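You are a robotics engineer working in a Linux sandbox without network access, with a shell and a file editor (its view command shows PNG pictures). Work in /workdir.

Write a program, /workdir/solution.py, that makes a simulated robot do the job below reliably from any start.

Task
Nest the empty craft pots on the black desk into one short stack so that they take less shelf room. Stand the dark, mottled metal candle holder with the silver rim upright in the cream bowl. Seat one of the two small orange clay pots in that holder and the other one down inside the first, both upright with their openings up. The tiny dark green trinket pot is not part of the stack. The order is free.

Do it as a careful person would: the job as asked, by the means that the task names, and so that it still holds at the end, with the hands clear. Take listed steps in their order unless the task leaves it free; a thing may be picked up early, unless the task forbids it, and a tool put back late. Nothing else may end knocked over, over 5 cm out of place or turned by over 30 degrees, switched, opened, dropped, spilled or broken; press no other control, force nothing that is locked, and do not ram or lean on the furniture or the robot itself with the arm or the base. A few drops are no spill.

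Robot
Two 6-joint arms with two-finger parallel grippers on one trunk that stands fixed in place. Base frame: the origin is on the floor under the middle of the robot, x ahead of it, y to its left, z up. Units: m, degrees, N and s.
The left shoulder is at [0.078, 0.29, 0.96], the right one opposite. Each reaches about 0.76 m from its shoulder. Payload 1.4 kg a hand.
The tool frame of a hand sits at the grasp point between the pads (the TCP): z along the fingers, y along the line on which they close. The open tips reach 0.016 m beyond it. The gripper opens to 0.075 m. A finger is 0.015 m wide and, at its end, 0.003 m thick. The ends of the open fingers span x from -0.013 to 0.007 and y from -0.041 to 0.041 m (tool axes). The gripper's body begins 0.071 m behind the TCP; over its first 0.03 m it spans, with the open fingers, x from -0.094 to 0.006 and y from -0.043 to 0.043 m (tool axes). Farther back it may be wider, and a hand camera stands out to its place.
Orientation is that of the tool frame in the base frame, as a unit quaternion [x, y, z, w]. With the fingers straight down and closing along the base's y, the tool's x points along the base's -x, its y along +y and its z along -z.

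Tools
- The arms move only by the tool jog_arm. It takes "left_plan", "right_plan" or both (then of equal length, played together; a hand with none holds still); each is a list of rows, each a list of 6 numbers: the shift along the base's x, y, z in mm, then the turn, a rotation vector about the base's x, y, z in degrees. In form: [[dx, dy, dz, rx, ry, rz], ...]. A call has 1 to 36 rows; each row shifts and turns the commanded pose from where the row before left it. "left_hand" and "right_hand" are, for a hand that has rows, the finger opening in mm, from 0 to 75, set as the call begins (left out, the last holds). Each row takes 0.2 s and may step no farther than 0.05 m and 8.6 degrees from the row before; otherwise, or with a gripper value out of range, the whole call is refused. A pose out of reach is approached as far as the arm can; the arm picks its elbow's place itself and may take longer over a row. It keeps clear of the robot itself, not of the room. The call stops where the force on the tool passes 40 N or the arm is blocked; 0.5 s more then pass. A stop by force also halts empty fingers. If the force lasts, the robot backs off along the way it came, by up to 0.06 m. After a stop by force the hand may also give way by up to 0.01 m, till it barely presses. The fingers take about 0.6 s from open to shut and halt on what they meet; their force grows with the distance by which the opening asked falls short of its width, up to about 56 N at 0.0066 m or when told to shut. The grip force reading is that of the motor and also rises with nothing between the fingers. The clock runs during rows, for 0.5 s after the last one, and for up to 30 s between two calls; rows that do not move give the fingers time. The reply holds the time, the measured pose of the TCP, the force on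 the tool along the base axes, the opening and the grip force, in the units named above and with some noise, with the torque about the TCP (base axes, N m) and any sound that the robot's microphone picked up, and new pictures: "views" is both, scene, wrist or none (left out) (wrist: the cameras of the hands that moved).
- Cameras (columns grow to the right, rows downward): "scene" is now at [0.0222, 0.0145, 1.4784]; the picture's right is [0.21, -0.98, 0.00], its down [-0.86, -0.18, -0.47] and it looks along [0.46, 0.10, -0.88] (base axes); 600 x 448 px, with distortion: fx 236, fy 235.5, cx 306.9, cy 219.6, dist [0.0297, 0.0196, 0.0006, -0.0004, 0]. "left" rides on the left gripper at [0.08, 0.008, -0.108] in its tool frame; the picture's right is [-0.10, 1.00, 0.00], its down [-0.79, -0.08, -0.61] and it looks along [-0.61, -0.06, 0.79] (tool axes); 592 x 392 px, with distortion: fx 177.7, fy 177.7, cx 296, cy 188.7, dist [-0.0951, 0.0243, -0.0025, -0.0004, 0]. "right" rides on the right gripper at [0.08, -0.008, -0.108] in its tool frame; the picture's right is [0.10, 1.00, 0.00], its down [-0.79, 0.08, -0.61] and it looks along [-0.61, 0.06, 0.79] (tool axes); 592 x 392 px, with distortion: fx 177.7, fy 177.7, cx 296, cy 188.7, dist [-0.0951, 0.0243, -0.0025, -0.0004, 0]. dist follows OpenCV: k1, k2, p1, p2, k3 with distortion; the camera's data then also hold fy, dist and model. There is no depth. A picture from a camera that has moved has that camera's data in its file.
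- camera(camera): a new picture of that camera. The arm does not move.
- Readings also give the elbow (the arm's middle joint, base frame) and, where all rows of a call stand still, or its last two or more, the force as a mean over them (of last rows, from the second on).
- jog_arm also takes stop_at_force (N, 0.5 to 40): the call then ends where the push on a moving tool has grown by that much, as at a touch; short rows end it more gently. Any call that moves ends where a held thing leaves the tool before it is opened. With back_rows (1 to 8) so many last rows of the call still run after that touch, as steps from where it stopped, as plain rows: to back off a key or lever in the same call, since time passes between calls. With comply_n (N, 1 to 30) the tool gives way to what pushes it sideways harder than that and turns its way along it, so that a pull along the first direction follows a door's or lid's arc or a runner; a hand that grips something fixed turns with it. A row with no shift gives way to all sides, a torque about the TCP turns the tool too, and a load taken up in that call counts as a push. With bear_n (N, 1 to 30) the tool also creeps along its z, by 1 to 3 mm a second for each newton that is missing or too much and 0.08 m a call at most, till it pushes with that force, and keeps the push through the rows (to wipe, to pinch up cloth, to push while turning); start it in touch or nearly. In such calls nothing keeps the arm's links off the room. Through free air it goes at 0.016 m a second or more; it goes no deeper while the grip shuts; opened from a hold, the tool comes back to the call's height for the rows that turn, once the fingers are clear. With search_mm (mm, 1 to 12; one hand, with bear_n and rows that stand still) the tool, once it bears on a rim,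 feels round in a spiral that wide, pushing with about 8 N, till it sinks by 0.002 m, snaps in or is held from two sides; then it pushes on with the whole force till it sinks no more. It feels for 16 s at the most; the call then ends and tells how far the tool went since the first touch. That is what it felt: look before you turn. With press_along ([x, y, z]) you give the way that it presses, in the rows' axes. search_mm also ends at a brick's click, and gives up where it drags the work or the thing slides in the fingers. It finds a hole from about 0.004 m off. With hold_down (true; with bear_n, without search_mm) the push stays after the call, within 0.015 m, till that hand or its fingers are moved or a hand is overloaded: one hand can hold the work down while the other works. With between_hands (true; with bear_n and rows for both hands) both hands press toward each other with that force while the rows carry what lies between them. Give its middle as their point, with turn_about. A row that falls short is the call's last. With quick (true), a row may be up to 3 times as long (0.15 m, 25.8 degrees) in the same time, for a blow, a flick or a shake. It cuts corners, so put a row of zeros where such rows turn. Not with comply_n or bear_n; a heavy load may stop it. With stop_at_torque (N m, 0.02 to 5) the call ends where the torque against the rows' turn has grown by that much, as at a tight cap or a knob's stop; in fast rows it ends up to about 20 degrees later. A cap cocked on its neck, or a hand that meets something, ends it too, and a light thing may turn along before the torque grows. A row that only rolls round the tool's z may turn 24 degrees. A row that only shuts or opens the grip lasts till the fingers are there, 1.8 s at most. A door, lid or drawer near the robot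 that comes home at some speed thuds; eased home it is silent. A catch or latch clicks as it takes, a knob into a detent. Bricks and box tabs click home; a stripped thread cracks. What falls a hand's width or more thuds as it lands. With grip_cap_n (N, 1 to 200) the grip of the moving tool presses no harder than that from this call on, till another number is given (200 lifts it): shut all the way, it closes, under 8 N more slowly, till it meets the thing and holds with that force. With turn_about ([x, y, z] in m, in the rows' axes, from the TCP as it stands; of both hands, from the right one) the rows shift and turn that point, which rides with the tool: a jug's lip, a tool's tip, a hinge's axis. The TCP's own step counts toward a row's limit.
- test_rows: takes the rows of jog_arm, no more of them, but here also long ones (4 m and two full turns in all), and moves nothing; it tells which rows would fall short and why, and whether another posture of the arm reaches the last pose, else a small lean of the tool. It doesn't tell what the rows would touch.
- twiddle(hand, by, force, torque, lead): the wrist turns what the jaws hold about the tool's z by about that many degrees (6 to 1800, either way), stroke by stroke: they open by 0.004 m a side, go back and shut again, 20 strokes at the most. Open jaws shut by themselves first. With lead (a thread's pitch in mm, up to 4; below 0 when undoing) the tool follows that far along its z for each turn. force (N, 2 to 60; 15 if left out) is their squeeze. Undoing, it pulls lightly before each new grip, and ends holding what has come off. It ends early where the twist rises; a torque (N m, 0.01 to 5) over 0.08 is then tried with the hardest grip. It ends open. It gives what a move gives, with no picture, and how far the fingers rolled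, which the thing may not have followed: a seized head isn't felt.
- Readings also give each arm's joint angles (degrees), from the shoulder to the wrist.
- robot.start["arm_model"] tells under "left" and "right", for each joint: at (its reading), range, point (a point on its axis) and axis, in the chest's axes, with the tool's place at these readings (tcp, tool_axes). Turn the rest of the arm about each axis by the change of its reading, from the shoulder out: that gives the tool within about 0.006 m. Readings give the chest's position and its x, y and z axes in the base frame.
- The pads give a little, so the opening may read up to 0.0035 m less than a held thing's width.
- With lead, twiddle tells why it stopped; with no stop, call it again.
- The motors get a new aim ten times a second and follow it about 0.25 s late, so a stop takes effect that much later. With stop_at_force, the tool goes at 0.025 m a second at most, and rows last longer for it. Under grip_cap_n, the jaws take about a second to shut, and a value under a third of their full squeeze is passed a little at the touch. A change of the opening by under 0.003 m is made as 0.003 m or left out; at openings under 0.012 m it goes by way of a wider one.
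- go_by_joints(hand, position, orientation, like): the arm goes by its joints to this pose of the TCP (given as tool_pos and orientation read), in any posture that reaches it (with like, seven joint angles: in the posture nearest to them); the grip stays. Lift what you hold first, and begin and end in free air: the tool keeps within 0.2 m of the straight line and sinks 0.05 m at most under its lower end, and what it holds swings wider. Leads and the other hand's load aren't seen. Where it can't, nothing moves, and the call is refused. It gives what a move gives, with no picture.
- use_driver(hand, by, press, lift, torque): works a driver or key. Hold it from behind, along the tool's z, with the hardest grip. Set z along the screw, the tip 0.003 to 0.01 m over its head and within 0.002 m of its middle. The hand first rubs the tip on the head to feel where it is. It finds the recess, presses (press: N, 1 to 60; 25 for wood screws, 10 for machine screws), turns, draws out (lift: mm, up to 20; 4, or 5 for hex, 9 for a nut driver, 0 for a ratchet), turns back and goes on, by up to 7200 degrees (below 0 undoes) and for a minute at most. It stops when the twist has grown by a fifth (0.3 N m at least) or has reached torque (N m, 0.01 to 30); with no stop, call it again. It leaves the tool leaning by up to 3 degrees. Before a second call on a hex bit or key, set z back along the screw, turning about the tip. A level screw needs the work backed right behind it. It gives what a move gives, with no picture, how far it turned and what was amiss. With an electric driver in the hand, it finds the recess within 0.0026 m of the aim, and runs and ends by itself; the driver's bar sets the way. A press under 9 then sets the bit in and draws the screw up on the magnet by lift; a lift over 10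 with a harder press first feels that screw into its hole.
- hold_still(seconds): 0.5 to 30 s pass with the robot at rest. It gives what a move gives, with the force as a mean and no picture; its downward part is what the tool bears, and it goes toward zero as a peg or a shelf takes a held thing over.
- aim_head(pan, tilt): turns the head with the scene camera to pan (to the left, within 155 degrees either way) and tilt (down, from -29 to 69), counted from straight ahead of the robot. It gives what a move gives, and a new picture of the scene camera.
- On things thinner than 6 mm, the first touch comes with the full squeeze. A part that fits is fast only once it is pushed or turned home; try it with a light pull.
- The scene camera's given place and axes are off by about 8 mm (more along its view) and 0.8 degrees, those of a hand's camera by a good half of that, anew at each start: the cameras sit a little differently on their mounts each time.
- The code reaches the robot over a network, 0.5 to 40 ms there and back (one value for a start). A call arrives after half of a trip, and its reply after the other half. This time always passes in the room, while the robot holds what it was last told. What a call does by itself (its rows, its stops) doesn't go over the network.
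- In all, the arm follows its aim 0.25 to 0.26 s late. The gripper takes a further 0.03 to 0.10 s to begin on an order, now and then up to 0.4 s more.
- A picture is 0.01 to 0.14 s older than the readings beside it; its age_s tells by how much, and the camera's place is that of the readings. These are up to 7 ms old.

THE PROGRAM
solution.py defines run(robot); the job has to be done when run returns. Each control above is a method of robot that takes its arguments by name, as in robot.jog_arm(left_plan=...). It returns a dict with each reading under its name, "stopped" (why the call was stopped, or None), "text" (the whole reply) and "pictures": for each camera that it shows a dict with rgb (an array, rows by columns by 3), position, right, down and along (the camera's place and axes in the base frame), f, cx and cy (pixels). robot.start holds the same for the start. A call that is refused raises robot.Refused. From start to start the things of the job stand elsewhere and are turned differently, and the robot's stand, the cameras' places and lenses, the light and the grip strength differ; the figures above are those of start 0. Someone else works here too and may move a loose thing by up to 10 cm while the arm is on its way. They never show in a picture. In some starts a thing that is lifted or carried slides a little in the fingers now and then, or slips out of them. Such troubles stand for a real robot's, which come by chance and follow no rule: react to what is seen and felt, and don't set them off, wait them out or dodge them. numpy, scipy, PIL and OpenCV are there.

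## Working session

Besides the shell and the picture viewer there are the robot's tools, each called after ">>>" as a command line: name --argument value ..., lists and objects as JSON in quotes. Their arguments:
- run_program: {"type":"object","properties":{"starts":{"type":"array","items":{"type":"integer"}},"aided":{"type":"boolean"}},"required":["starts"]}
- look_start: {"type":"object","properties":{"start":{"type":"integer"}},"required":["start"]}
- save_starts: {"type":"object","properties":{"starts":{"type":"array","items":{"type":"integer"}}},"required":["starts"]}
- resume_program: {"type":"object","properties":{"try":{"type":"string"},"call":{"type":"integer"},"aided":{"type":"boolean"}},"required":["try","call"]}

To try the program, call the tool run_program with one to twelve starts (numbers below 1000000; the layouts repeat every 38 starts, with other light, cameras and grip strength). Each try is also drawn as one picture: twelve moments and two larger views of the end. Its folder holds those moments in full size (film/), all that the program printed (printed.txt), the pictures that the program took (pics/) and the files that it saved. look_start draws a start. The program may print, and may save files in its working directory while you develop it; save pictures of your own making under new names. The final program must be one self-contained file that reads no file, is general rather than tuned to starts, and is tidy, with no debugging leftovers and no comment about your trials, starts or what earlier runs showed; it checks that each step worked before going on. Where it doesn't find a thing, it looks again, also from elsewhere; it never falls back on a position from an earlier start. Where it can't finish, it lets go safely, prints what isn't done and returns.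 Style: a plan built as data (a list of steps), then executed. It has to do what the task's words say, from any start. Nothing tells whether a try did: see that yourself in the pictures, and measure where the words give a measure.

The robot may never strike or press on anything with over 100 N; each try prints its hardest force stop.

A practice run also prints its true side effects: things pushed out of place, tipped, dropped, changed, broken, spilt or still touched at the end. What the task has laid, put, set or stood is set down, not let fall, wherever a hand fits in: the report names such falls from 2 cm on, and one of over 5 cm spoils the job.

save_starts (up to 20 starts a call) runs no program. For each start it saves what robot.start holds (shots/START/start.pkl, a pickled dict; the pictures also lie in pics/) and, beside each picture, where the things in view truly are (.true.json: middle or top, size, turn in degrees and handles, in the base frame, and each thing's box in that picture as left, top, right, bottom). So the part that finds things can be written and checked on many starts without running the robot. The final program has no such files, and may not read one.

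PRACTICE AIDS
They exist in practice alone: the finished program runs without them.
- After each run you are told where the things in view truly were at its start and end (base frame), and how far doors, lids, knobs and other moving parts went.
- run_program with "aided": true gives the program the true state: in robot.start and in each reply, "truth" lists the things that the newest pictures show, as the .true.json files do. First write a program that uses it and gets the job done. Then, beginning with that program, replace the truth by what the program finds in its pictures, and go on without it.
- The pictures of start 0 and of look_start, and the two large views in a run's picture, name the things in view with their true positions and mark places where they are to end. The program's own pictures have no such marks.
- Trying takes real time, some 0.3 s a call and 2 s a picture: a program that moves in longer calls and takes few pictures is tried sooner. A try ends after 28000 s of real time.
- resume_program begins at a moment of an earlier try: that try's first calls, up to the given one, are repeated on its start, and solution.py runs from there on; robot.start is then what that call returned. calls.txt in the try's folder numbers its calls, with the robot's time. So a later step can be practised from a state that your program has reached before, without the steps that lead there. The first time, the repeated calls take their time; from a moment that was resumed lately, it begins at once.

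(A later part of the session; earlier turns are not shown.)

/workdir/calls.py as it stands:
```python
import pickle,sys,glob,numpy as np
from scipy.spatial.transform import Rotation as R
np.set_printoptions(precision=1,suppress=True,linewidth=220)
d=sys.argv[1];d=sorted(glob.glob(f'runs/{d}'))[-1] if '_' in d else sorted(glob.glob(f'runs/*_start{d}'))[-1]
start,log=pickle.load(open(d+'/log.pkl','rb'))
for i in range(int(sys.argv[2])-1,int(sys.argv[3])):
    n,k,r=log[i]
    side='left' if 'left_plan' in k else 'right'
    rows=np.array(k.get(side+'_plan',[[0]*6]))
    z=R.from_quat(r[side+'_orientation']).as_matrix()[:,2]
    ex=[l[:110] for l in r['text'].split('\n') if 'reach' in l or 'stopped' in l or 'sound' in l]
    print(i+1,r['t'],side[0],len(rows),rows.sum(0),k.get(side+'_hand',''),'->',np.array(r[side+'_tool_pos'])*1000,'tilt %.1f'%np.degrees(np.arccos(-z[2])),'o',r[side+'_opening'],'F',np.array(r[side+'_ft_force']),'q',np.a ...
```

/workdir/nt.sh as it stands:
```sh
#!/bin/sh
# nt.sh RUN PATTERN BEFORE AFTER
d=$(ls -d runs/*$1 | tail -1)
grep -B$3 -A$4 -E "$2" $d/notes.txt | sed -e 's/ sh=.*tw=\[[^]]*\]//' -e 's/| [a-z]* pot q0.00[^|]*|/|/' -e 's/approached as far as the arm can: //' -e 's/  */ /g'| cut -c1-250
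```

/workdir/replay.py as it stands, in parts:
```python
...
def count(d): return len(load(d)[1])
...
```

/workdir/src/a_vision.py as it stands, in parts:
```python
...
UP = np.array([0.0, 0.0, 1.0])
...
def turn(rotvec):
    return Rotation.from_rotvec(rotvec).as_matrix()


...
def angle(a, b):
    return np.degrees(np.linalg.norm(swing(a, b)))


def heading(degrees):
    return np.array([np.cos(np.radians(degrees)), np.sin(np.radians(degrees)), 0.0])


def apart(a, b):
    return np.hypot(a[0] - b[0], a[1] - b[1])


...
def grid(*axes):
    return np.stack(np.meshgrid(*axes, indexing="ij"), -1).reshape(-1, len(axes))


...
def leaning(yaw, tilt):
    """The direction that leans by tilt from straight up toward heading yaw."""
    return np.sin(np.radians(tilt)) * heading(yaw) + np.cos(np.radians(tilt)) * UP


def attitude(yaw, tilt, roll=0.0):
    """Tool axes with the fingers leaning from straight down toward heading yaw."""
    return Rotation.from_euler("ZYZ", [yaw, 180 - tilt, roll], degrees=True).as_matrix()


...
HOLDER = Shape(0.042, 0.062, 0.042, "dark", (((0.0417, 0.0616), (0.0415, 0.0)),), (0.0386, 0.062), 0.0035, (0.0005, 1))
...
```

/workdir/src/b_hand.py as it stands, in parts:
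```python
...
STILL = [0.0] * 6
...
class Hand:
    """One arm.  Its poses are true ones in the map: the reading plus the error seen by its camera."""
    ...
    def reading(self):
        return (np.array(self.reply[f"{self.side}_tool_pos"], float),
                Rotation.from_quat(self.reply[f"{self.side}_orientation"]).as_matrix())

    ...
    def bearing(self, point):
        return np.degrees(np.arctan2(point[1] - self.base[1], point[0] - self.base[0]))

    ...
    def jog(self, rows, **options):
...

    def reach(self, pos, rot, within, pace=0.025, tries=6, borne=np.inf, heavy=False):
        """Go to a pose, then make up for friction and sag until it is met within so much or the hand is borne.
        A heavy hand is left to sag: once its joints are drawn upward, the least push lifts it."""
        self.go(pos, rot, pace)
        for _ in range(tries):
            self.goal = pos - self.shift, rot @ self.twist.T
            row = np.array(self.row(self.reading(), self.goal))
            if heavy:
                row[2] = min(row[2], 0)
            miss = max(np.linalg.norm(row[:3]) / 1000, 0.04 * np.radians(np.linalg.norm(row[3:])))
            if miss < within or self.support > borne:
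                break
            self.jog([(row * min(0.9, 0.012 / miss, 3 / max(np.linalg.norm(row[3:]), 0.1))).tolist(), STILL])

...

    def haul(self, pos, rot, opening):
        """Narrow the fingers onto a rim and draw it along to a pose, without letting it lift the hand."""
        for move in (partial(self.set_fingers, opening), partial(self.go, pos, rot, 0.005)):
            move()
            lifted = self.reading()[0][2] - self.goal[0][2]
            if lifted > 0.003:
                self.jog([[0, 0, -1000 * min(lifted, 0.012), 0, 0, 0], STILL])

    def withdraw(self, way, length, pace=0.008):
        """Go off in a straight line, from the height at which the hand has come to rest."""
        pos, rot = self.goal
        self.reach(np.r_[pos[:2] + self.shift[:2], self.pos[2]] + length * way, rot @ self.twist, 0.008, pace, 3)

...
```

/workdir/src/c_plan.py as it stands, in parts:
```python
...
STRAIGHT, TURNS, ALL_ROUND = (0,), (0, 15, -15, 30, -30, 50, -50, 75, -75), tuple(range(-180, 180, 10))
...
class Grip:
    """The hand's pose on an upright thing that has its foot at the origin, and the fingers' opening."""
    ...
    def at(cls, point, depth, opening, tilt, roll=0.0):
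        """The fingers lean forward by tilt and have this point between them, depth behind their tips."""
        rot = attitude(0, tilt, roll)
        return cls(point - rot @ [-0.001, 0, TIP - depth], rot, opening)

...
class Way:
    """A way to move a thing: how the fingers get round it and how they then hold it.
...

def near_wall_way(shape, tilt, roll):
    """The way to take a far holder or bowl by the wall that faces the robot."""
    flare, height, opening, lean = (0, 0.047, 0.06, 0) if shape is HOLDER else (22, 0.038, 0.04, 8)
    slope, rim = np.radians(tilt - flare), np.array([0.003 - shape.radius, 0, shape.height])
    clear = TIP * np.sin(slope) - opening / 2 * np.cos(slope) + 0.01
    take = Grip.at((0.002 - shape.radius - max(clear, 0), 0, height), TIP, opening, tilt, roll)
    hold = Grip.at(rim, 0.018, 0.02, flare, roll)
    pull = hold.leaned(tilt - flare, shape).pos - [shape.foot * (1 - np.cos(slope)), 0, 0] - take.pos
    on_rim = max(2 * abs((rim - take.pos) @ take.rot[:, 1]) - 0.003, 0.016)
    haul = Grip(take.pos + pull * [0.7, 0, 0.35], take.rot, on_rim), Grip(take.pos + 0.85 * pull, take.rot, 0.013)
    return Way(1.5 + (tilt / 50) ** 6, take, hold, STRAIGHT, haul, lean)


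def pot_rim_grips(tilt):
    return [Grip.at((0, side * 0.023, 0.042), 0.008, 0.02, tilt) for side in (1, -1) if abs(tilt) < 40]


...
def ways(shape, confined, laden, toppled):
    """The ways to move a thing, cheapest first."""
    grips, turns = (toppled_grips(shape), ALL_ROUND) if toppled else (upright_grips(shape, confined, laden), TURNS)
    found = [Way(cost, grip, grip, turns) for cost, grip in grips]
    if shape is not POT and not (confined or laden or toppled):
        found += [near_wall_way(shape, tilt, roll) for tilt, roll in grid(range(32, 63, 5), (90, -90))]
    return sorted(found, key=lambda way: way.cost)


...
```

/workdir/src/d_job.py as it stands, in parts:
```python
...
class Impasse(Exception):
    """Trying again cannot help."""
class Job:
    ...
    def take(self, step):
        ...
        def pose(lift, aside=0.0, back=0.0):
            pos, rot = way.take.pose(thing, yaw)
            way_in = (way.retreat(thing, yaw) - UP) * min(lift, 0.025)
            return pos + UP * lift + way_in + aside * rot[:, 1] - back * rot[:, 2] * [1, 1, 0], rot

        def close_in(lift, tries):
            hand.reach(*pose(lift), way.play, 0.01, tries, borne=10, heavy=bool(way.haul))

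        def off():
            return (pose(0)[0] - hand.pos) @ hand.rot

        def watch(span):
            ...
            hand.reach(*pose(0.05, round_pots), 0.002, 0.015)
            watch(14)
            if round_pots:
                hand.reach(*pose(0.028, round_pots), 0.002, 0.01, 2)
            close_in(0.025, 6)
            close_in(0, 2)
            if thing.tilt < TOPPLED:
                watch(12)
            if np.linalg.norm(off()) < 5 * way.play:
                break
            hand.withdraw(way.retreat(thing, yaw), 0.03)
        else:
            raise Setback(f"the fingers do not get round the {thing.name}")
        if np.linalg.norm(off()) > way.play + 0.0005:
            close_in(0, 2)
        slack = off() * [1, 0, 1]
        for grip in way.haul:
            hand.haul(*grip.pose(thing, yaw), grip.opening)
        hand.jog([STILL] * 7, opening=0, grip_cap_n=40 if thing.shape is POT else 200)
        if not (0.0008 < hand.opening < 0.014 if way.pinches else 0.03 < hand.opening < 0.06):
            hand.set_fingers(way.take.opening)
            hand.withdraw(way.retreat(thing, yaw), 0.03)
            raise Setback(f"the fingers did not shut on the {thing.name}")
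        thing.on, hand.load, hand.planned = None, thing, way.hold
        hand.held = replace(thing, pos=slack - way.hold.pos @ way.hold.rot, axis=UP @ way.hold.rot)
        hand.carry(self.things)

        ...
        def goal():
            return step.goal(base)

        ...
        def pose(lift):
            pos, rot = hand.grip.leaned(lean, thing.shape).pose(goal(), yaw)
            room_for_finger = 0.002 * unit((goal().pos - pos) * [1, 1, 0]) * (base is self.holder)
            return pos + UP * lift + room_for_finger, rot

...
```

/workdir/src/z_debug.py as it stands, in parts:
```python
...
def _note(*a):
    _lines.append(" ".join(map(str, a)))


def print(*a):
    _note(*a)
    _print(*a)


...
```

```bash
cd /workdir && mkdir -p old/v15 && cp src/*.py old/v15/ && python3 - <<'E'
import re
def sub(f,a,b):
    s=open(f).read(); assert s.count(a)==1,(f,a,s.count(a)); open(f,'w').write(s.replace(a,b))
B,C,D='src/b_hand.py','src/c_plan.py','src/d_job.py'
sub(B,'''    def reach(self, pos, rot, within, pace=0.025, tries=6, borne=np.inf, heavy=False):
        """Go to a pose, then make up for friction and sag until it is met within so much or the hand is borne.
        A heavy hand is left to sag: once its joints are drawn upward, the least push lifts it."""
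''','''    def reach(self, pos, rot, within, pace=0.025, tries=6, borne=np.inf):
        """Go to a pose, then make up for friction and sag until it is met within so much or the hand is borne."""
''')
sub(B,'''            if heavy:
                row[2] = min(row[2], 0)
''','')
s=open(B).read()
a=s.index('    def haul(');b=s.index('    def withdraw(')
s=s[:a]+'''    def haul(self, stages):
        """Draw a rim along through poses, each with its opening, and make up for each one's miss in the next.
        First the arm is drawn upward until it stirs, or else it would sink by all the play in its joints."""
        height = self.pos[2]
        for _ in range(8):
            if self.pos[2] < height + 0.001:
                self.jog([[0, 0, 5, 0, 0, 0], STILL])
        for pos, rot, opening in stages:
            self.goal = pos - self.shift, rot @ self.twist.T
            row = np.array(self.row(self.reading(), self.goal))
            self.jog([(row / 3).tolist()] * 3 + [STILL], opening=opening)

'''+s[b:]
open(B,'w').write(s)
s=open(C).read()
a=s.index('def near_wall_way(');b=s.index('def pot_rim_grips(')
s=s[:a]+'''def near_wall_way(shape, tilt, roll):
    """The way to take a far holder or bowl by the wall that faces the robot.  The thing is tipped on the edge
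    of its foot while the hand steepens to tilt, so that the two meet well before the thing would fall over."""
    flare, lean = (0, 0) if shape is HOLDER else (22, 8)
    edge, rim = np.array([-shape.foot, 0, 0]), np.array([0.002 - shape.radius, 0, shape.height])
    depth, haul = 0.018, []
    for share in np.linspace(0, 1, 6):
        tipped, slant = share * (tilt - flare), min(tilt + 12, 62) * (1 - share) + tilt * share
        gap = depth * np.tan(np.radians(slant - flare - tipped)) + 0.008
        hooked = edge + turn([0, -np.radians(tipped), 0]) @ (rim - edge) + 0.003 * attitude(0, slant, roll)[:, 0]
        haul.append(Grip.at(hooked - gap / 2 * leaning(0, 90 - slant), depth, gap + 0.005, slant, roll))
    take = replace(haul[0], opening=haul[0].opening + 0.014)
    return Way(1.5 + (tilt / 42) ** 6, take, Grip.at(rim, depth, 0.02, flare, roll), STRAIGHT, tuple(haul[1:]), lean)


'''+s[b:]
open(C,'w').write(s)
sub(C,'grid(range(32, 63, 5), (90, -90))','grid(range(27, 53, 5), (90, -90))')
sub(D,'0.01, tries, borne=10, heavy=bool(way.haul))','0.01, tries, borne=10)')
sub(D,'''        slack = off() * [1, 0, 1]
        for grip in way.haul:
            hand.haul(*grip.pose(thing, yaw), grip.opening)
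''','''        if way.haul:
            hand.haul([(*grip.pose(thing, yaw), grip.opening) for grip in way.haul])
        slack = off((way.take, *way.haul)[-1]) * [1, 0, 1]
''')
sub(D,'''        def off():
            return (pose(0)[0] - hand.pos) @ hand.rot
''','''        def off(grip):
            return (grip.pose(thing, yaw)[0] - hand.pos) @ hand.rot
''')
s=open(D).read().replace('np.linalg.norm(off())','np.linalg.norm(off(way.take))');open(D,'w').write(s)
E
cat > src/x_haul.py <<'E'


# ---- practice only: log the truth during the haul, and stop once the far thing is set down
_haul, _jog, _check = Hand.haul, Hand.jog, Job.check
_st = dict(on=False, done=False)


def _x_jog(self, rows, **options):
    if not _st["on"]:
        return _jog(self, rows, **options)
    shut = options.get("opening") == 0
    lift = rows[0][:3] == [0, 0, 5]
    _jog(self, rows, **options, **({} if lift else dict(views="wrist")))
    out = heading(self.bearing(self.pos))
    F = np.array([out, np.cross(UP, out), UP])
    T = [x for x in self.reply.get("truth", []) if x["name"] == _st["name"]] if not lift else []
    line = f"   H o={self.opening * 1000:.0f} miss={np.round(F @ (self.reading()[0] - self.goal[0]) * 1000).astype(int)} tilt {angle(self.rot[:, 2], -UP):.0f}/{angle((self.goal[1] @ self.twist)[:, 2], -UP):.0f}"
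    if T:
        line += f" thing {np.round(F @ (np.array(T[0]['centre']) - _st['at']) * 1000).astype(int)} {T[0]['tilt']}d"
        _st["tilts"].append(T[0]["tilt"])
    _note(line)
    if shut:
        _st["on"] = False
        print("haul R=%.3f" % apart(_st["at"], self.base), "cam", np.sign(F[1] @ self.rot[:, 0]), "tilts", _st["tilts"], line)


def _x_haul(self, stages):
    T = [x for x in self.reply.get("truth", []) if x["name"] in ("votive holder", "sorting bowl")]
    x = min(T, key=lambda x: apart(x["centre"], self.pos))
    _st.update(on=True, done=True, at=np.array(x["centre"]), name=x["name"], tilts=[])
    try:
        _haul(self, stages)
    except Setback:
        _st["on"] = False
        raise


def _x_check(self, step):
    _check(self, step)
    if _st["done"]:
        raise Impasse("practice: stopped after the haul")


Hand.haul, Hand.jog, Job.check = _x_haul, _x_jog, _x_check
E
cat > build.sh <<'E'
#!/bin/sh
cd /workdir
F="src/a_vision.py src/b_hand.py src/c_plan.py src/d_job.py"
if [ "$1" = clean ]; then cat $F > solution.py
elif [ "$1" = mess ]; then cat $F src/z_debug.py src/y_mess.py > solution.py
elif [ -n "$1" ]; then cat $F src/z_debug.py src/x_$1.py > solution.py
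else cat $F src/z_debug.py > solution.py; fi
python3 -m py_compile solution.py
E
./build.sh haul; python3 - <<'E'
import solution as S, numpy as np
for shape in (S.HOLDER,S.BOWL):
  for t in (27,37,47,52):
    w=S.near_wall_way(shape,t,90)
    print(t,'pinches',w.pinches,*[f"{np.round(g.pos[[0,1,2]]*1000).astype(int)} o{g.opening*1000:.0f}" for g in (w.take,*w.haul)],'gap %.3f'%w.take.gap(w.take.pos+[0,0,S.DESK],w.take.rot,[]))
E
python3 tplan.py 3 19 10 12 18 11 13 4 2>&1 | cut -c1-150
```

```text
27 pinches True [-48   4  53] o42 [-52   4  55] o24 [-57   4  55] o21 [-62   4  55] o18 [-67   4  54] o15 [-71   4  53] o13 gap 0.034
37 pinches True [-48   4  50] o48 [-54   4  52] o28 [-61   4  53] o23 [-68   4  52] o19 [-74   4  50] o16 [-80   4  47] o13 gap 0.027
47 pinches True [-48   4  45] o57 [-56   4  49] o32 [-65   4  50] o26 [-73   4  48] o21 [-81   4  45] o17 [-87   4  39] o13 gap 0.017
52 pinches True [-48   4  43] o61 [-57   4  48] o34 [-66   4  48] o27 [-75   4  46] o21 [-84   4  42] o17 [-91   4  35] o13 gap 0.014
27 pinches True [-66   4  37] o33 [-67   4  37] o17 [-67   4  38] o16 [-67   4  38] o15 [-68   4  38] o14 [-68   4  38] o13 gap 0.021
37 pinches True [-66   4  35] o36 [-68   4  35] o20 [-70   4  35] o18 [-71   4  35] o16 [-73   4  34] o15 [-75   4  33] o13 gap 0.017
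47 pinches True [-66   4  33] o41 [-69   4  33] o23 [-72   4  32] o20 [-75   4  31] o18 [-78   4  30] o15 [-80   4  28] o13 gap 0.013
52 pinches True [-66   4  32] o42 [-69   4  32] o24 [-73   4  31] o21 [-77   4  29] o18 [-80   4  27] o16 [-82   4  25] o13 gap 0.011
3 11s 13.4 holder>[40  6] r59N; pot>holder r27; pot>pot l37; holder>bowl r57
19 18s 12.4 holder>[38  0] r59N; pot>holder l22; pot>pot r32; holder>bowl l57
10 13s 13.4 holder>[38  0] r59N; pot>holder l27; pot>pot l47; holder>bowl l62
12 12s 13.5 pot>[38 24] r42; holder>[40  2] r59N; pot>holder l12; pot>pot r42; holder>bowl l57
18 9s 10.3 holder>[38  2] r49N; pot>holder l27; pot>pot r37; holder>bowl l47
11 10s 8.8 holder>[42 12] l54N; pot>holder l12; pot>pot r27; holder>bowl l17
13 5s 8.2 holder>[38 10] r49N; pot>holder l12; pot>pot l12; holder>bowl l27
4 9s 9.7 holder>[38  0] r57; pot>holder l12; pot>pot l27; holder>bowl l62
```

>>> run_program --starts '[246,240,269,285,276,277,279]' --aided true

```text
start 246: the program ran to its end; ended at 126 s after 67 calls; force stops 0; side effects: none; picture: runs/036_start246/film.png
truly, at the start (base frame, m): votive holder middle [0.78, -0.193, 0.771], turned -55.0 degrees; sorting bowl middle [0.676, 0.144, 0.762], turned 44.0 degrees; small clay pot middle [0.605, -0.068, 0.763], turned -28.0 degrees; small clay pot middle [0.528, 0.008, 0.763], turned 67.0 degrees; trinket pot lid middle [0.571, 0.25, 0.781], turned -45.0 degrees; trinket pot middle [0.571, 0.25, 0.757], turned -45.0 degrees
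truly, at the end (base frame, m): votive holder middle [0.378, 0.016, 0.771], turned -23.0 degrees; sorting bowl middle [0.676, 0.144, 0.762], turned 44.0 degrees; small clay pot middle [0.605, -0.068, 0.763], turned -28.0 degrees; small clay pot middle [0.528, 0.008, 0.763], turned 67.0 degrees; trinket pot lid middle [0.571, 0.25, 0.781], turned -45.0 degrees
plan 15s: holder>[38  2] r54N; pot>holder l27R; pot>pot r37; holder>bowl l42R
haul R=0.728 cam -1.0 tilts [0, 0, 2, 12, 21, 38]    H o=2 miss=[-3  1  4] tilt 36/37 thing [-32  -3  18] 38d
Not done: practice: stopped after the haul
end tilts [('holder', 0), ('g bowl', 0), ('ay pot', 0), ('ay pot', 0)]

start 240: the program ran to its end; ended at 1651 s after 664 calls; force stops 0; side effects: none; picture: runs/036_start240/film.png
truly, at the start (base frame, m): votive holder middle [0.803, -0.16, 0.771], turned -71.0 degrees; sorting bowl middle [0.706, 0.074, 0.762], turned 103.0 degrees; small clay pot middle [0.66, -0.126, 0.763], turned 97.0 degrees; small clay pot middle [0.598, -0.011, 0.763], turned -139.0 degrees; trinket pot lid middle [0.613, 0.207, 0.781], turned -45.0 degrees; trinket pot middle [0.613, 0.207, 0.757], turned -45.0 degrees
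truly, at the end (base frame, m): votive holder middle [0.836, -0.154, 0.771], turned -57.0 degrees; sorting bowl middle [0.706, 0.074, 0.762], turned 103.0 degrees; small clay pot middle [0.571, -0.208, 0.763], turned 85.0 degrees; small clay pot middle [0.556, -0.054, 0.763], turned -140.0 degrees
ot q1.10 tilt 0 yaw 0 [581. -37. 764.] truth ([0.556, -0.054, 0.763], 0)
plan 19s: holder>[44  4] r59N; pot>holder r22R; pot>pot r32; holder>bowl l62R
  !! call 521 t=1231.3 ['stopped in row 2 (right hand): the arm was blocked; the commanded pose is now the measured one']
Setback: stopped in row 2 (right hand): the arm was blocked; the commanded pose is now the measured one
tumble22 5s pot q1.10 tilt 0 yaw 0 [ 596. -190.  764.] truth ([0.571, -0.208, 0.763], 0)
tumble23 8s pot q1.09 tilt 0 yaw 0 [573. -32. 764.] truth ([0.556, -0.054, 0.763], 0)
plan 15s: holder>[38  2] r62N; pot>holder r22R; pot>pot r32; holder>bowl l62R
  !! call 543 t=1318.7 ['stopped in row 2 (right hand): the arm was blocked; the commanded pose is now the measured one']
Setback: stopped in row 2 (right hand): the arm was blocked; the commanded pose is now the measured one
tumble24 6s pot q1.10 tilt 0 yaw 0 [ 600. -191.  764.] truth ([0.571, -0.208, 0.763], 0)
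tumble25 5s pot q1.10 tilt 0 yaw 0 [574. -32. 764.] truth ([0.556, -0.054, 0.763], 0)
plan 16s: holder>[38  2] r62N; pot>holder r22R; pot>pot r32; holder>bowl l62R
  !! call 567 t=1406.6 ['stopped in row 2 (right hand): the arm was blocked; the commanded pose is now the measured one']
Setback: stopped in row 2 (right hand): the arm was blocked; the commanded pose is now the measured one
tumble26 5s pot q1.10 tilt 0 yaw 0 [ 598. -192.  764.] truth ([0.571, -0.208, 0.763], 0)
tumble27 9s pot q1.10 tilt 0 yaw 0 [573. -31. 764.] truth ([0.556, -0.054, 0.763], 0)
plan 20s: holder>[44  4] r62N; pot>holder r22R; pot>pot r32; holder>bowl l62R
  !! call 610 t=1518.2 ['stopped in row 2 (right hand): the arm was blocked; the commanded pose is now the measured one']
Setback: stopped in row 2 (right hand): the arm was blocked; the commanded pose is now the measured one
tumble28 8s pot q1.10 tilt 0 yaw 0 [ 598. -192.  764.] truth ([0.571, -0.208, 0.763], 0)
tumble29 8s pot q1.10 tilt 0 yaw 0 [581. -39. 764.] truth ([0.556, -0.054, 0.763], 0)
plan 19s: holder>[38  2] r62N; pot>holder r22R; pot>pot r32; holder>bowl l62R
  !! call 658 t=1637.2 ['stopped in row 2 (right hand): the arm was blocked; the commanded pose is now the measured one']
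Setback: stopped in row 2 (right hand): the arm was blocked; the commanded pose is now the measured one
Not done: the holder is not upright in the bowl; the first pot is not upright in the holder; the second pot is not upright in the first
end tilts [('holder', 0), ('g bowl', 0), ('ay pot', 0), ('ay pot', 0)]

start 269: the program ran to its end; ended at 393 s after 186 calls; force stops 0; side effects: none; picture: runs/036_start269/film.png
truly, at the start (base frame, m): votive holder middle [0.82, -0.186, 0.771], turned -154.0 degrees; sorting bowl middle [0.684, -0.001, 0.762], turned 141.0 degrees; small clay pot middle [0.605, -0.156, 0.763], turned -22.0 degrees; small clay pot middle [0.637, 0.136, 0.763], turned -99.0 degrees
truly, at the end (base frame, m): votive holder middle [0.475, -0.019, 0.771], turned -59.0 degrees; sorting bowl middle [0.684, -0.001, 0.762], turned 141.0 degrees; small clay pot middle [0.605, -0.156, 0.763], turned -22.0 degrees; small clay pot middle [0.391, 0.057, 0.763], turned -117.0 degrees
plan 16s: pot>[42  6] l42; holder>[50 -2] r62N; pot>holder r17R; pot>pot r37; holder>bowl r62R
haul R=0.778 cam -1.0 tilts [0, 0, 0, 0, 0, 0]    H o=0 miss=[-2 -1  0] tilt 47/47 thing [0 0 0] 0d
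Setback: the fingers did not shut on the holder
tumble0 5s pot q1.10 tilt 0 yaw 0 [ 631. -154.  764.] truth ([0.605, -0.156, 0.763], 0)
tumble1 5s pot q1.09 tilt 0 yaw 0 [430.  63. 764.] truth ([0.391, 0.057, 0.763], 0)
plan 10s: holder>[50 -2] r62N; pot>holder r17R; pot>pot r32; holder>bowl l62R
  !! call 126 t=250.0 ['stopped in row 2 (right hand): the held thing left the tool; the commanded pose is now the measured one']
Setback: stopped in row 2 (right hand): the held thing left the tool; the commanded pose is now the measured one
tumble2 7s holder q0.83 tilt 90 yaw 173 [ 796. -212.  782.] truth ([0.766, -0.211, 0.781], 90)
tumble3 5s pot q1.10 tilt 0 yaw 0 [ 635. -155.  764.] truth ([0.605, -0.156, 0.763], 0)
tumble4 6s pot q1.08 tilt 0 yaw 0 [432.  63. 764.] truth ([0.391, 0.057, 0.763], 0)
plan 5s: holder>[50 -2] r25R
Not done: practice: stopped after the haul
end tilts [('holder', 0), ('g bowl', 0), ('ay pot', 0), ('ay pot', 0)]

start 285: the program ran to its end; ended at 126 s after 64 calls; force stops 0; side effects: none; picture: runs/036_start285/film.png
truly, at the start (base frame, m): votive holder middle [0.806, -0.137, 0.771], turned 166.0 degrees; sorting bowl middle [0.743, 0.191, 0.762], turned 172.0 degrees; small clay pot middle [0.582, -0.067, 0.763], turned 158.0 degrees; small clay pot middle [0.547, 0.057, 0.763], turned 115.0 degrees; trinket pot lid middle [0.568, 0.357, 0.781], turned -45.0 degrees; trinket pot middle [0.568, 0.357, 0.757], turned -45.0 degrees
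truly, at the end (base frame, m): votive holder middle [0.384, 0.001, 0.771], turned -160.0 degrees; sorting bowl middle [0.743, 0.191, 0.762], turned 172.0 degrees; small clay pot middle [0.582, -0.067, 0.763], turned 158.0 degrees; small clay pot middle [0.547, 0.057, 0.763], turned 115.0 degrees; trinket pot lid middle [0.568, 0.357, 0.781], turned -45.0 degrees; trinket pot middle [0.568, 0.357, 0.757], turned -45.0 degrees
plan 18s: holder>[38  0] r59N; pot>holder l27R; pot>pot r32; holder>bowl l57R
haul R=0.764 cam -1.0 tilts [0, 0, 10, 19, 37, 47]    H o=2 miss=[0 1 4] tilt 46/47 thing [-38   0  19] 47d
Not done: practice: stopped after the haul
end tilts [('holder', 0), ('g bowl', 0), ('ay pot', 0), ('ay pot', 0)]

start 276: the program ran to its end; ended at 318 s after 130 calls; force stops 0; side effects: none; picture: runs/036_start276/film.png
truly, at the start (base frame, m): votive holder middle [0.767, -0.022, 0.771], turned 58.0 degrees; sorting bowl middle [0.753, 0.193, 0.762], turned 138.0 degrees; small clay pot middle [0.636, 0.021, 0.763], turned 133.0 degrees; small clay pot middle [0.617, 0.223, 0.763], turned -125.0 degrees
truly, at the end (base frame, m): votive holder middle [0.35, 0.025, 0.771], turned 67.0 degrees; sorting bowl middle [0.753, 0.193, 0.762], turned 138.0 degrees; small clay pot middle [0.636, 0.021, 0.763], turned 133.0 degrees; small clay pot middle [0.622, 0.302, 0.763], turned -123.0 degrees; trinket pot lid middle [0.617, 0.405, 0.781], turned -45.0 degrees
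plan 19s: pot>[38 30] l37; holder>[38  2] r62N; pot>holder l12R; pot>pot l52; holder>bowl l62R
Setback: the pot is not where it was
tumble0 6s pot q1.02 tilt 0 yaw 0 [648. 309. 764.] truth ([0.622, 0.302, 0.763], 0)
tumble1 4s pot q1.02 tilt 0 yaw 0 [659.  23. 764.] truth ([0.636, 0.021, 0.763], 0)
plan 13s: holder>[38  2] r59N; pot>holder l27R; pot>pot l52; holder>bowl l62R
haul R=0.759 cam 1.0 tilts [0, 0, 5, 22, 75, 51]    H o=5 miss=[2 0 5] tilt 47/47 thing [-28   2  19] 51d
  !! call 60 t=163.4 ['stopped in row 2 (right hand): the held thing left the tool; the commanded pose is now the measured one']
Setback: stopped in row 2 (right hand): the held thing left the tool; the commanded pose is now the measured one
tumble2 5s pot q1.07 tilt 0 yaw 0 [647. 308. 764.] truth ([0.622, 0.302, 0.763], 0)
tumble3 6s pot q0.99 tilt 0 yaw 0 [662.  22. 764.] truth ([0.636, 0.021, 0.763], 0)
plan 16s: holder>[38  2] r49N; pot>holder l27R; pot>pot l52; holder>bowl l62R
haul R=0.727 cam 1.0 tilts [0, 0, 13, 14, 68, 44]    H o=2 miss=[3 0 9] tilt 43/42 thing [-25  -1  19] 44d
Not done: practice: stopped after the haul
end tilts [('holder', 0), ('g bowl', 0), ('ay pot', 0), ('ay pot', 0)]

start 277: the program ran to its end; ended at 116 s after 62 calls; force stops 0; side effects: none; picture: runs/036_start277/film.png
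truly, at the start (base frame, m): votive holder middle [0.724, -0.008, 0.771], turned 158.0 degrees; sorting bowl middle [0.551, 0.194, 0.762], turned 127.0 degrees; small clay pot middle [0.54, -0.017, 0.763], turned 15.0 degrees; small clay pot middle [0.401, 0.344, 0.763], turned 114.0 degrees; trinket pot lid middle [0.474, 0.488, 0.781], turned -45.0 degrees; trinket pot middle [0.474, 0.488, 0.757], turned -45.0 degrees
truly, at the end (base frame, m): votive holder middle [0.451, 0.065, 0.771], turned -161.0 degrees; sorting bowl middle [0.551, 0.194, 0.762], turned 127.0 degrees; small clay pot middle [0.54, -0.017, 0.763], turned 15.0 degrees; small clay pot middle [0.401, 0.344, 0.763], turned 114.0 degrees; trinket pot lid middle [0.474, 0.488, 0.781], turned -45.0 degrees; trinket pot middle [0.474, 0.488, 0.757], turned -45.0 degrees
plan 10s: holder>[44  6] r49N; pot>holder l12R; pot>pot r27; holder>bowl l12R
haul R=0.725 cam -1.0 tilts [0, 0, 3, 26, 34, 38]    H o=7 miss=[-1  0  4] tilt 36/37 thing [-28   0  18] 38d
Not done: practice: stopped after the haul
end tilts [('holder', 0), ('g bowl', 0), ('ay pot', 0), ('ay pot', 0)]

start 279: the program ran to its end; ended at 112 s after 62 calls; force stops 0; side effects: none; picture: runs/036_start279/film.png
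truly, at the start (base frame, m): votive holder middle [0.718, -0.04, 0.771], turned -153.0 degrees; sorting bowl middle [0.598, 0.324, 0.762], turned 139.0 degrees; small clay pot middle [0.423, -0.011, 0.763], turned 6.0 degrees; small clay pot middle [0.389, 0.309, 0.763], turned 50.0 degrees; trinket pot lid middle [0.459, 0.432, 0.781], turned -45.0 degrees; trinket pot middle [0.459, 0.432, 0.757], turned -45.0 degrees
truly, at the end (base frame, m): votive holder middle [0.376, 0.09, 0.771], turned -115.0 degrees; sorting bowl middle [0.598, 0.324, 0.762], turned 139.0 degrees; small clay pot middle [0.423, -0.011, 0.763], turned 6.0 degrees; small clay pot middle [0.389, 0.309, 0.763], turned 50.0 degrees; trinket pot lid middle [0.459, 0.432, 0.781], turned -45.0 degrees; trinket pot middle [0.459, 0.432, 0.757], turned -45.0 degrees
plan 8s: holder>[38 10] r49N; pot>holder l12R; pot>pot l12; holder>bowl l27R
haul R=0.708 cam -1.0 tilts [0, 0, 3, 16, 26, 38]    H o=5 miss=[-2  0  6] tilt 36/37 thing [-28   5  18] 38d
Not done: practice: stopped after the haul
end tilts [('holder', 0), ('g bowl', 0), ('ay pot', 0), ('ay pot', 0)]
```

```bash
cd /workdir && ./nt.sh 036_start276 "haul R" 7 0 | cut -c1-170; echo; ./nt.sh 036_start269 "haul R|left the tool;" 10 0 | cut -c1-170 | head -34; echo;  grep -E "plan|Setback|haul" runs/036_start240/printed.txt | head -8 | cut -c1-130; grep -n -m1 -B12 "blocked" runs/036_start240/notes.txt | cut -c1-220
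```

```text
 H o=58 miss=[-1 0 1] tilt 59/59
 H o=32 miss=[2 0 5] tilt 57/57 thing [ 0 -4 0] 0d
 H o=26 miss=[5 0 9] tilt 56/54 thing [-5 -1 0] 0d
 H o=20 miss=[ 7 0 12] tilt 54/52 thing [-11 0 3] 5d
 H o=17 miss=[3 1 9] tilt 50/49 thing [-23 0 12] 22d
 H o=13 miss=[-12 2 -14] tilt 43/47 thing [-55 4 16] 75d
 H o=5 miss=[2 0 5] tilt 47/47 thing [-28 2 19] 51d
haul R=0.759 cam 1.0 tilts [0, 0, 5, 22, 75, 51] H o=5 miss=[2 0 5] tilt 47/47 thing [-28 2 19] 51d
--
 H o=52 miss=[-2 1 9] tilt 53/54
 H o=30 miss=[3 0 5] tilt 52/52 thing [-1 -1 0] 0d
 H o=24 miss=[5 0 8] tilt 51/49 thing [-6 -1 0] 0d
 H o=20 miss=[3 1 6] tilt 47/47 thing [-15 -1 8] 13d
 H o=16 miss=[ 6 0 10] tilt 46/44 thing [-20 -2 9] 14d
 H o=14 miss=[-12 1 -10] tilt 39/42 thing [-50 7 17] 68d
 H o=2 miss=[3 0 9] tilt 43/42 thing [-25 -1 19] 44d
haul R=0.727 cam 1.0 tilts [0, 0, 13, 14, 68, 44] H o=2 miss=[3 0 9] tilt 43/42 thing [-25 -1 19] 44d

 H o=57 miss=[ -6 -1 -13] tilt 60/62
 H o=57 miss=[-5 -1 -7] tilt 60/62
 H o=57 miss=[-4 0 0] tilt 61/62
 H o=57 miss=[-5 0 4] tilt 60/62
 H o=32 miss=[ 4 1 19] tilt 58/57 thing [0 0 0] 0d
 H o=26 miss=[4 0 6] tilt 55/54 thing [0 0 0] 0d
 H o=21 miss=[ -6 -1 -18] tilt 50/52 thing [0 0 0] 0d
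 H o=17 miss=[-1 0 -5] tilt 49/49 thing [0 0 0] 0d
 H o=13 miss=[-1 0 -2] tilt 47/47 thing [0 0 0] 0d
 H o=0 miss=[-2 -1 0] tilt 47/47 thing [0 0 0] 0d
haul R=0.778 cam -1.0 tilts [0, 0, 0, 0, 0, 0] H o=0 miss=[-2 -1 0] tilt 47/47 thing [0 0 0] 0d
--
L23 c116 r z=0.777 o=60.3 miss=[0 0 0] | holder q0.98 [ 865 -187 0] 0d e[30 -2 0] 0d n1
 !! call 117 t=240.3 ['right hand out of reach, row 1 (row 1: the arm is stretched; short by 0.008 m and 1.0 degrees)']
 !! call 118 t=241.0 ['right hand out of reach, row 1 (row 1: the arm is stretched; short by 0.007 m and 0.0 degrees)']
 !! call 119 t=241.7 ['right hand out of reach, row 1 (row 1: the arm is stretched; short by 0.007 m and 0.0 degrees)']
 H o=60 miss=[-2 0 0] tilt 62/62
 H o=60 miss=[-2 0 5] tilt 61/62
 H o=34 miss=[1 0 5] tilt 60/60 thing [-4 0 0] 0d
 H o=26 miss=[ 9 1 26] tilt 62/58 thing [-12 0 8] 12d
 H o=22 miss=[ 7 -1 10] tilt 58/56 thing [-16 0 0] 0d
 H o=17 miss=[10 0 14] tilt 57/54 thing [-19 0 6] 9d
 !! call 126 t=250.0 ['stopped in row 2 (right hand): the held thing left the tool; the commanded pose is now the measured one']
Setback: stopped in row 2 (right hand): the held thing left the tool; the commanded pose is now the measured one

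plan 17s: pot>[38 24] r47; holder>[38  2] r62N; pot>holder l12R; pot>pot r52; holder>bowl l62R
Setback: the pot is not where it was
plan 17s: holder>[44  4] r59N; pot>holder r27R; pot>pot r47; holder>bowl l62R
haul R=0.767 cam 1.0 tilts [0, 0, 0, 0, 0, 0]    H o=0 miss=[-1  1  2] tilt 52/52 thing [0 0 0] 0d
Setback: the fingers did not shut on the holder
plan 14s: holder>[38  2] r62N; pot>holder r27R; pot>pot r47; holder>bowl l62R
Setback: stopped in row 2 (right hand): the arm was blocked; the commanded pose is now the measured one
plan 13s: holder>[38  2] r62N; pot>holder r27R; pot>pot r47; holder>bowl l62R
45-map [('bowl', 728, 91, 0, None), ('holder', 849, -137, 0, None), ('pot', 581, -40, 0, None), ('pot', 689, -109, 0, None), ('trinket', 630, 225, 0, None), ('trinket', 625, -325, 0, None)]
46-plan 14s: holder>[38  2] r62N; pot>holder r27R; pot>pot r47; holder>bowl l62R
47-== holder None right [-48.   4.  43.]
48-L19 c82 r z=0.892 o=60.8 miss=[  0   2 -16] sh=[21 21 19] tw=[-4.8 -1.8 -1. ] | holder q0.98 [ 854 -142    0] 0d e[40 18  0] 0d n1
49-L20 c87 r z=0.817 o=60.8 miss=[0 0 0] sh=[21 20 17] tw=[-4.8 -1.8 -0.8] | holder q0.94 [ 852 -140    0] 0d e[38 20  0] 0d n1
50-  !! call 89 t=247.3 ['right hand out of reach, approached as far as the arm can: row 3 (row 3: the arm is stretched; short by 0.006 m and 0.0 degrees)']
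51-  !! call 90 t=248.0 ['right hand out of reach, approached as far as the arm can: row 1 (row 1: the arm is stretched; short by 0.008 m and 1.0 degrees)']
52-  !! call 91 t=248.7 ['right hand out of reach, approached as far as the arm can: row 1 (row 1: the arm is stretched; short by 0.01 m and 1.0 degrees)']
53-L21 c92 r z=0.814 o=60.5 miss=[-3 -1 -9] sh=[21 20 17] tw=[-4.8 -1.8 -0.8] | holder q0.00 [ 852 -140    0] 0d e[23 20  0] 0d n0
54-L22 c93 r z=0.780 o=60.8 miss=[ 6  0 17] sh=[23 21 10] tw=[-4.  -2.2 -0.9] | holder q0.92 [ 851 -142    0] 0d e[22 18  0] 0d n1
55-   H o=61 miss=[-14   2 -37] tilt 59/64
56-   H o=61 miss=[-15   2 -38] tilt 59/64
57:  !! call 96 t=253.9 ['stopped in row 2 (right hand): the arm was blocked; the commanded pose is now the measured one']
```

```bash
cd /workdir && awk '/== holder/{n++} n==1' runs/036_start269/notes.txt | head -9 | cut -c1-210; python3 calls.py 036_start269 50 74 | cut -c1-250 | sed 's/  */ /g'
```

```text
== holder None right [-48.   4.  43.]
L08 c48 r z=0.881 o=61.0 miss=[ 2  2 -2] sh=[12 -1 10] tw=[-1.9 -0.6 -0.1] | holder q0.93 [ 841 -187    0] 0d e[21 -1  0] 0d n1
L09 c50 r z=0.883 o=57.1 miss=[-1  2 -9] sh=[13 -2 11] tw=[ 1.4  0.1 -0.5] | holder q0.96 [ 840 -187    0] 0d e[20 -1  0] 0d n1
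L10 c53 r z=0.822 o=57.1 miss=[-1  1 -1] sh=[13 -3 10] tw=[ 1.9  0.1 -0.5] | holder q1.00 [ 840 -186    0] 0d e[20  0  0] 0d n1
L11 c58 r z=0.780 o=57.1 miss=[0 0 3] sh=[11 -2  8] tw=[ 2.3  0.4 -0.2] | holder q0.98 [ 845 -187    0] 0d e[22 -1  0] 0d n1
  !! call 61 t=121.8 ['right hand out of reach, approached as far as the arm can: row 1 (row 1: the arm is stretched; short by 0.012 m and 1.0 degrees)']
   H o=57 miss=[ -9   0 -29] tilt 58/62
   H o=57 miss=[ -6  -1 -13] tilt 60/62
   H o=57 miss=[-5 -1 -7] tilt 60/62
50 110.2 r 1 [0. 0. 0. 0. 0. 0.] -> [ 762.3 -202. 872. ] tilt 61.5 o 0.0571 F [0.8 0.9 2.4] q [65.9 56.5 -3.9 94.3] []
51 112.2 r 7 [ -2.6 1.4 -51.5 0.2 3.4 0.4] -> [ 756.9 -201.6 816.6] tilt 57.9 o 0.0571 F [-6.5 -1.4 3.1] q [71.5 55.4 -4.7 93.9] []
52 113.1 r 2 [ 1.4 3. -4.6 0.2 0.3 0.2] -> [ 759.2 -198.9 812.1] tilt 57.9 o 0.0571 F [-7.2 -2. 1.7] q [72.8 53.7 -4.3 93.5] []
53 113.8 r 1 [0. 0. 0. 0. 0. 0.] -> [ 759.3 -198.9 812.1] tilt 57.9 o 0.0571 F [-8.3 -2.5 1.7] q [72.8 53.7 -4.3 93.5] []
54 115.2 r 4 [ 1.1 1.3 -24.2 -0.1 0.5 -0. ] -> [ 759.8 -197.8 786.9] tilt 56.7 o 0.0571 F [-6. -2.2 3.4] q [76.9 50.5 -4. 93.6] []
55 116.6 r 4 [ 21.2 3.1 -12.9 -0. 0. 0. ] -> [ 777.8 -194.6 758.6] tilt 55.1 o 0.0571 F [ 8.8 2.3 -3.3] q [92.1 24. 8.9 93.6] []
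56 117.5 r 2 [ 2.2 0.5 11.8 0.3 -1.5 -0.1] -> [ 780.9 -193.3 771.4] tilt 57.3 o 0.0571 F [ 1.3 0.1 -1.6] q [89.2 28.8 4.8 93.6] []
57 118.4 r 2 [-0.1 -0.6 2.7 -0.1 0.2 -0.1] -> [ 781.1 -193.9 771.7] tilt 57.3 o 0.0571 F [ 3.2 0.2 -2. ] q [89.2 28.8 4.8 93.5] []
58 119.1 r 1 [0. 0. 0. 0. 0. 0.] -> [ 781.1 -193.9 771.7] tilt 57.3 o 0.0571 F [ 2.1 0.1 -2.5] q [89.2 28.8 4.8 93.5] []
59 120.2 r 2 [ 6.1 -1.5 2.1 -0.1 0.4 0.4] -> [ 780.9 -194.6 765.3] tilt 55.3 o 0.0571 F [ 5.7 1.4 -4.6] q [94.2 18.2 12.4 93.2] []
60 121.1 r 2 [ 5.4 -0.7 10. 0.1 -1.2 0.1] -> [ 793.5 -193. 804.9] tilt 60.0 o 0.0571 F [-4.4 -1.2 2.8] q [92.1 17.2 10.7 93.2] []
61 121.8 r 2 [ -2.7 -1. -11.6 -0.4 1.3 0.1] -> [ 793.1 -193.1 804.8] tilt 59.8 o 0.0571 F [-3.8 -1.1 2.2] q [92.1 17.1 11.1 93.2] ['row 1 (row 1: the arm is stretched; short by 0.012 ']
62 122.7 r 2 [0. 0. 5. 0. 0. 0.] -> [ 783.8 -194.8 776.1] tilt 56.1 o 0.0571 F [ 3.9 1.4 -5.4] q [94. 16.9 13. 93.2] []
63 123.8 r 2 [0. 0. 5. 0. 0. 0.] -> [ 787.5 -194.5 791.3] tilt 57.5 o 0.0571 F [ 1. 0.9 -0.8] q [91.7 19.2 11.7 93.2] []
64 124.7 r 2 [0. 0. 5. 0. 0. 0.] -> [ 788.4 -194.3 797.8] tilt 57.9 o 0.0571 F [ 3.7 2.2 -2.3] q [90.6 20.1 11.5 93.2] []
65 125.6 r 2 [0. 0. 5. 0. 0. 0.] -> [ 789.6 -193.9 804.6] tilt 58.2 o 0.0571 F [ 2.6 1.3 -3.2] q [89.7 20.8 11.2 93.2] []
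66 126.6 r 2 [0. 0. 5. 0. 0. 0.] -> [ 788.3 -194.2 808.6] tilt 57.9 o 0.0571 F [ 4.6 0.9 -3.4] q [88.3 22.5 11.4 93.2] []
67 127.9 r 4 [ -9.3 -2.4 -27.9 -0.8 3.6 0.3] 32.43823179164326 -> [ 782.7 -195.3 799.6] tilt 56.1 o 0.032 F [-6.3 -2. 1.4] q [86.3 27.4 10.2 92.9] []
68 129.2 r 4 [-12.2 -2.5 -18.1 -0.6 4.2 -0.1] 25.79193416886073 -> [ 774.5 -197. 787.2] tilt 52.9 o 0.0259 F [0.6 1.2 0.7] q [86.3 27.7 13.2 92.9] []
69 130.5 r 4 [-12.2 -2. -7.3 -0.3 3.5 -0.3] 20.864006635742005 -> [ 756.7 -200.6 762.2] tilt 47.5 o 0.0211 F [ 3. -0.3 -1. ] q [84.7 32.8 15.1 92.7] []
70 131.8 r 4 [-2. 0.5 14.1 0.2 0.5 -0.2] 16.760395918193556 -> [ 753.4 -200.7 771. ] tilt 46.6 o 0.0169 F [ 5.7 2.3 -1.7] q [82.6 34.1 16.8 92.5] []
71 133.2 r 4 [-5.3 -0.3 0.2 -0.4 1.9 -0. ] 13.000000000000002 -> [ 746.7 -201.6 769.3] tilt 44.2 o 0.013 F [ 4.2 0.3 -2.2] q [82. 34.3 19.5 92.5] []
72 135.3 r 7 [0. 0. 0. 0. 0. 0.] 0.0 -> [ 746.5 -202.1 770.8] tilt 44.4 o 0.0 F [ 7. 2.1 -2.8] q [81.5 35. 19.2 92.4] []
73 137.8 r 4 [0. 0. 0. 0. 0. 0.] 56.957030682309316 -> [ 746.1 -201.5 769.6] tilt 44.2 o 0.0572 F [0.7 0. 0.4] q [81.7 34.8 19.4 92.5] []
74 139.8 r 7 [-25.5 -3.7 13.8 0. 0. -0. ] -> [ 722.6 -205.9 785.7] tilt 44.2 o 0.0572 F [ 8. 1.1 -2.8] q [70.1 54.8 11. 92.6] []
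```

```bash
cd /workdir && python3 calls.py 036_start240 82 97 | cut -c1-250 | sed 's/  */ /g'; for s in 246 285 277 279; do ./nt.sh 036_start$s "haul R" 9 0 | grep -v haul | cut -c1-100; echo; done
```

```text
82 238.7 r 1 [0. 0. 0. 0. 0. 0.] -> [ 715.1 -177.8 873. ] tilt 64.5 o 0.0608 F [-5.1 -1.7 1.5] q [ 56.7 78.5 -19.2 79.8] []
83 241.1 r 8 [ 48.8 3.9 -56.6 -4. 5.8 -0.7] -> [ 770.8 -173.4 831.2] tilt 60.0 o 0.0608 F [ 2.6 -0.1 1.4] q [76.5 43.8 -0.1 82.6] []
84 242.1 r 2 [ -2.6 0.4 -11.7 -0.2 1. -0. ] -> [ 765.5 -173. 810.3] tilt 57.5 o 0.0608 F [-13.5 -0.8 3. ] q [77.9 43.5 1.3 82.9] []
85 243.1 r 2 [-1.5 0.7 -9.1 0. 0.3 -0. ] -> [ 764.5 -172.4 803.6] tilt 57.5 o 0.0608 F [-1.8 -0.1 1.7] q [78.5 43.9 0.4 82.9] []
86 244.0 r 2 [-0.6 0.2 -3.1 0.1 0.3 -0.1] -> [ 763.8 -172.2 799.8] tilt 57.3 o 0.0608 F [-2.3 -0.5 1.4] q [78.9 43.8 0.4 82.9] []
87 244.7 r 1 [0. 0. 0. 0. 0. 0.] -> [ 763.8 -172.2 799.7] tilt 57.3 o 0.0608 F [-3.1 -1.1 1.8] q [78.9 43.8 0.4 82.9] []
88 246.1 r 4 [ -2.7 1.6 -22.9 -0.2 -0. 0.1] -> [ 760.2 -170.4 776.3] tilt 56.7 o 0.0608 F [-2.8 -0.7 1.8] q [81.2 44.1 -1.8 83.2] []
89 247.3 r 4 [ 21.6 4.3 -11.7 0. -0. 0. ] -> [ 772.2 -168.3 752.6] tilt 55.2 o 0.0608 F [ 1.1 0.5 -0.2] q [96.7 16.3 12.2 83.4] ['row 3 (row 3: the arm is stretched; short by 0.006 ']
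90 248.0 r 2 [ 7.5 1.4 9.2 0.2 -1.4 0. ] -> [ 774.7 -167.8 755.4] tilt 56.2 o 0.0608 F [-1.5 -0.5 -1.2] q [96.7 16.4 10.9 83.4] ['row 1 (row 1: the arm is stretched; short by 0.008 ']
91 248.7 r 2 [ 7.2 1.3 9.1 0.1 -0.9 0.1] -> [ 785.1 -166.6 787.9] tilt 59.9 o 0.0608 F [-2.4 -0.8 3.5] q [94.9 15.6 9.8 83.5] ['row 1 (row 1: the arm is stretched; short by 0.01 m']
92 249.4 r 1 [0. 0. 0. 0. 0. 0.] -> [ 788.2 -166.1 797. ] tilt 61.1 o 0.0605 F [-3.7 -0.5 4.6] q [94.5 15.3 9.3 83.4] []
93 250.4 r 1 [0. 0. 0. 0. 0. 0.] -> [ 779.4 -166.8 770.8] tilt 57.8 o 0.0608 F [-2.5 -0.8 2.1] q [95.8 15.9 10.7 83.3] []
94 251.4 r 2 [0. 0. 5. 0. 0. 0.] -> [ 770.7 -167.6 750.9] tilt 55.1 o 0.0608 F [10.3 0.9 -5.7] q [94.3 21.7 9.2 83.3] []
95 252.3 r 2 [0. 0. 5. 0. 0. 0.] -> [ 770. -167.9 749.9] tilt 54.7 o 0.0608 F [10.9 -0.3 -4.7] q [94.2 21.7 9.6 83.3] []
96 253.9 r 2 [0. 0. 5. 0. 0. 0.] -> [ 777.5 -167.1 775.5] tilt 57.1 o 0.0608 F [ 7.9 0.4 -3.5] q [92.2 21.8 9.2 83.3] ['row 2 (right hand): the arm was blocked; the commanded pose is now the measured one']
97 256.8 r 12 [ 0. 0. 99.8 0. 0. -0. ] -> [ 778.6 -167.3 875.1] tilt 57.4 o 0.0608 F [ 9.3 -0.9 -1.1] q [80.7 22.7 19.5 83.3] []
 H o=47 miss=[-1 1 -5] tilt 49/49
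 H o=47 miss=[-3 0 -4] tilt 48/49
 H o=47 miss=[-3 1 -1] tilt 48/49
 H o=28 miss=[3 0 8] tilt 48/47 thing [-1 0 0] 0d
 H o=24 miss=[ 5 -1 8] tilt 46/44 thing [-4 -1 0] 0d
 H o=20 miss=[4 0 8] tilt 43/42 thing [-13 -3 2] 2d
 H o=16 miss=[3 0 8] tilt 40/39 thing [-20 -3 8] 12d
 H o=13 miss=[2 1 8] tilt 38/37 thing [-26 -1 12] 21d
 H o=2 miss=[-3 1 4] tilt 36/37 thing [-32 -3 18] 38d

L02 c21 r z=0.822 o=57.0 miss=[0 0 0] | holder q1.00 [ 808 -139 0] 0d e[ 2 -2 0] 0d n1
L03 c26 r z=0.785 o=57.0 miss=[-1 -1 -2] | holder q0.95 [ 808 -140 0] 0d e[ 2 -3 0] 0d n1
 H o=57 miss=[-1 0 -1] tilt 59/59
 H o=32 miss=[2 0 5] tilt 58/57 thing [-2 1 0] 0d
 H o=26 miss=[4 0 8] tilt 55/54 thing [-7 1 0] 0d
 H o=21 miss=[ 4 -1 9] tilt 53/52 thing [-15 1 7] 10d
 H o=18 miss=[6 0 9] tilt 51/49 thing [-22 2 11] 19d
 H o=13 miss=[2 1 7] tilt 47/47 thing [-31 -1 18] 37d
 H o=2 miss=[0 1 4] tilt 46/47 thing [-38 0 19] 47d

 H o=48 miss=[-3 0 -2] tilt 48/49
 H o=48 miss=[-3 -1 2] tilt 48/49
 H o=48 miss=[-3 0 8] tilt 48/49
 H o=28 miss=[4 1 6] tilt 48/47 thing [0 0 0] 0d
 H o=23 miss=[ 5 -1 9] tilt 46/44 thing [-4 0 0] 0d
 H o=19 miss=[ 6 0 10] tilt 44/42 thing [-10 -1 2] 3d
 H o=17 miss=[0 0 5] tilt 39/39 thing [-20 0 14] 26d
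 H o=13 miss=[0 0 5] tilt 37/37 thing [-26 0 17] 34d
 H o=7 miss=[-1 0 4] tilt 36/37 thing [-28 0 18] 38d

 H o=48 miss=[-3 0 -1] tilt 48/49
 H o=48 miss=[-4 0 -1] tilt 48/49
 H o=48 miss=[-3 1 6] tilt 48/49
 H o=28 miss=[3 0 6] tilt 47/47 thing [-1 0 0] 0d
 H o=23 miss=[6 1 9] tilt 46/44 thing [-4 1 0] 0d
 H o=19 miss=[ 8 0 12] tilt 44/42 thing [-7 2 2] 3d
 H o=16 miss=[4 0 8] tilt 41/39 thing [-17 3 10] 16d
 H o=14 miss=[0 0 9] tilt 37/37 thing [-24 4 14] 26d
 H o=5 miss=[-2 0 6] tilt 36/37 thing [-28 5 18] 38d
```

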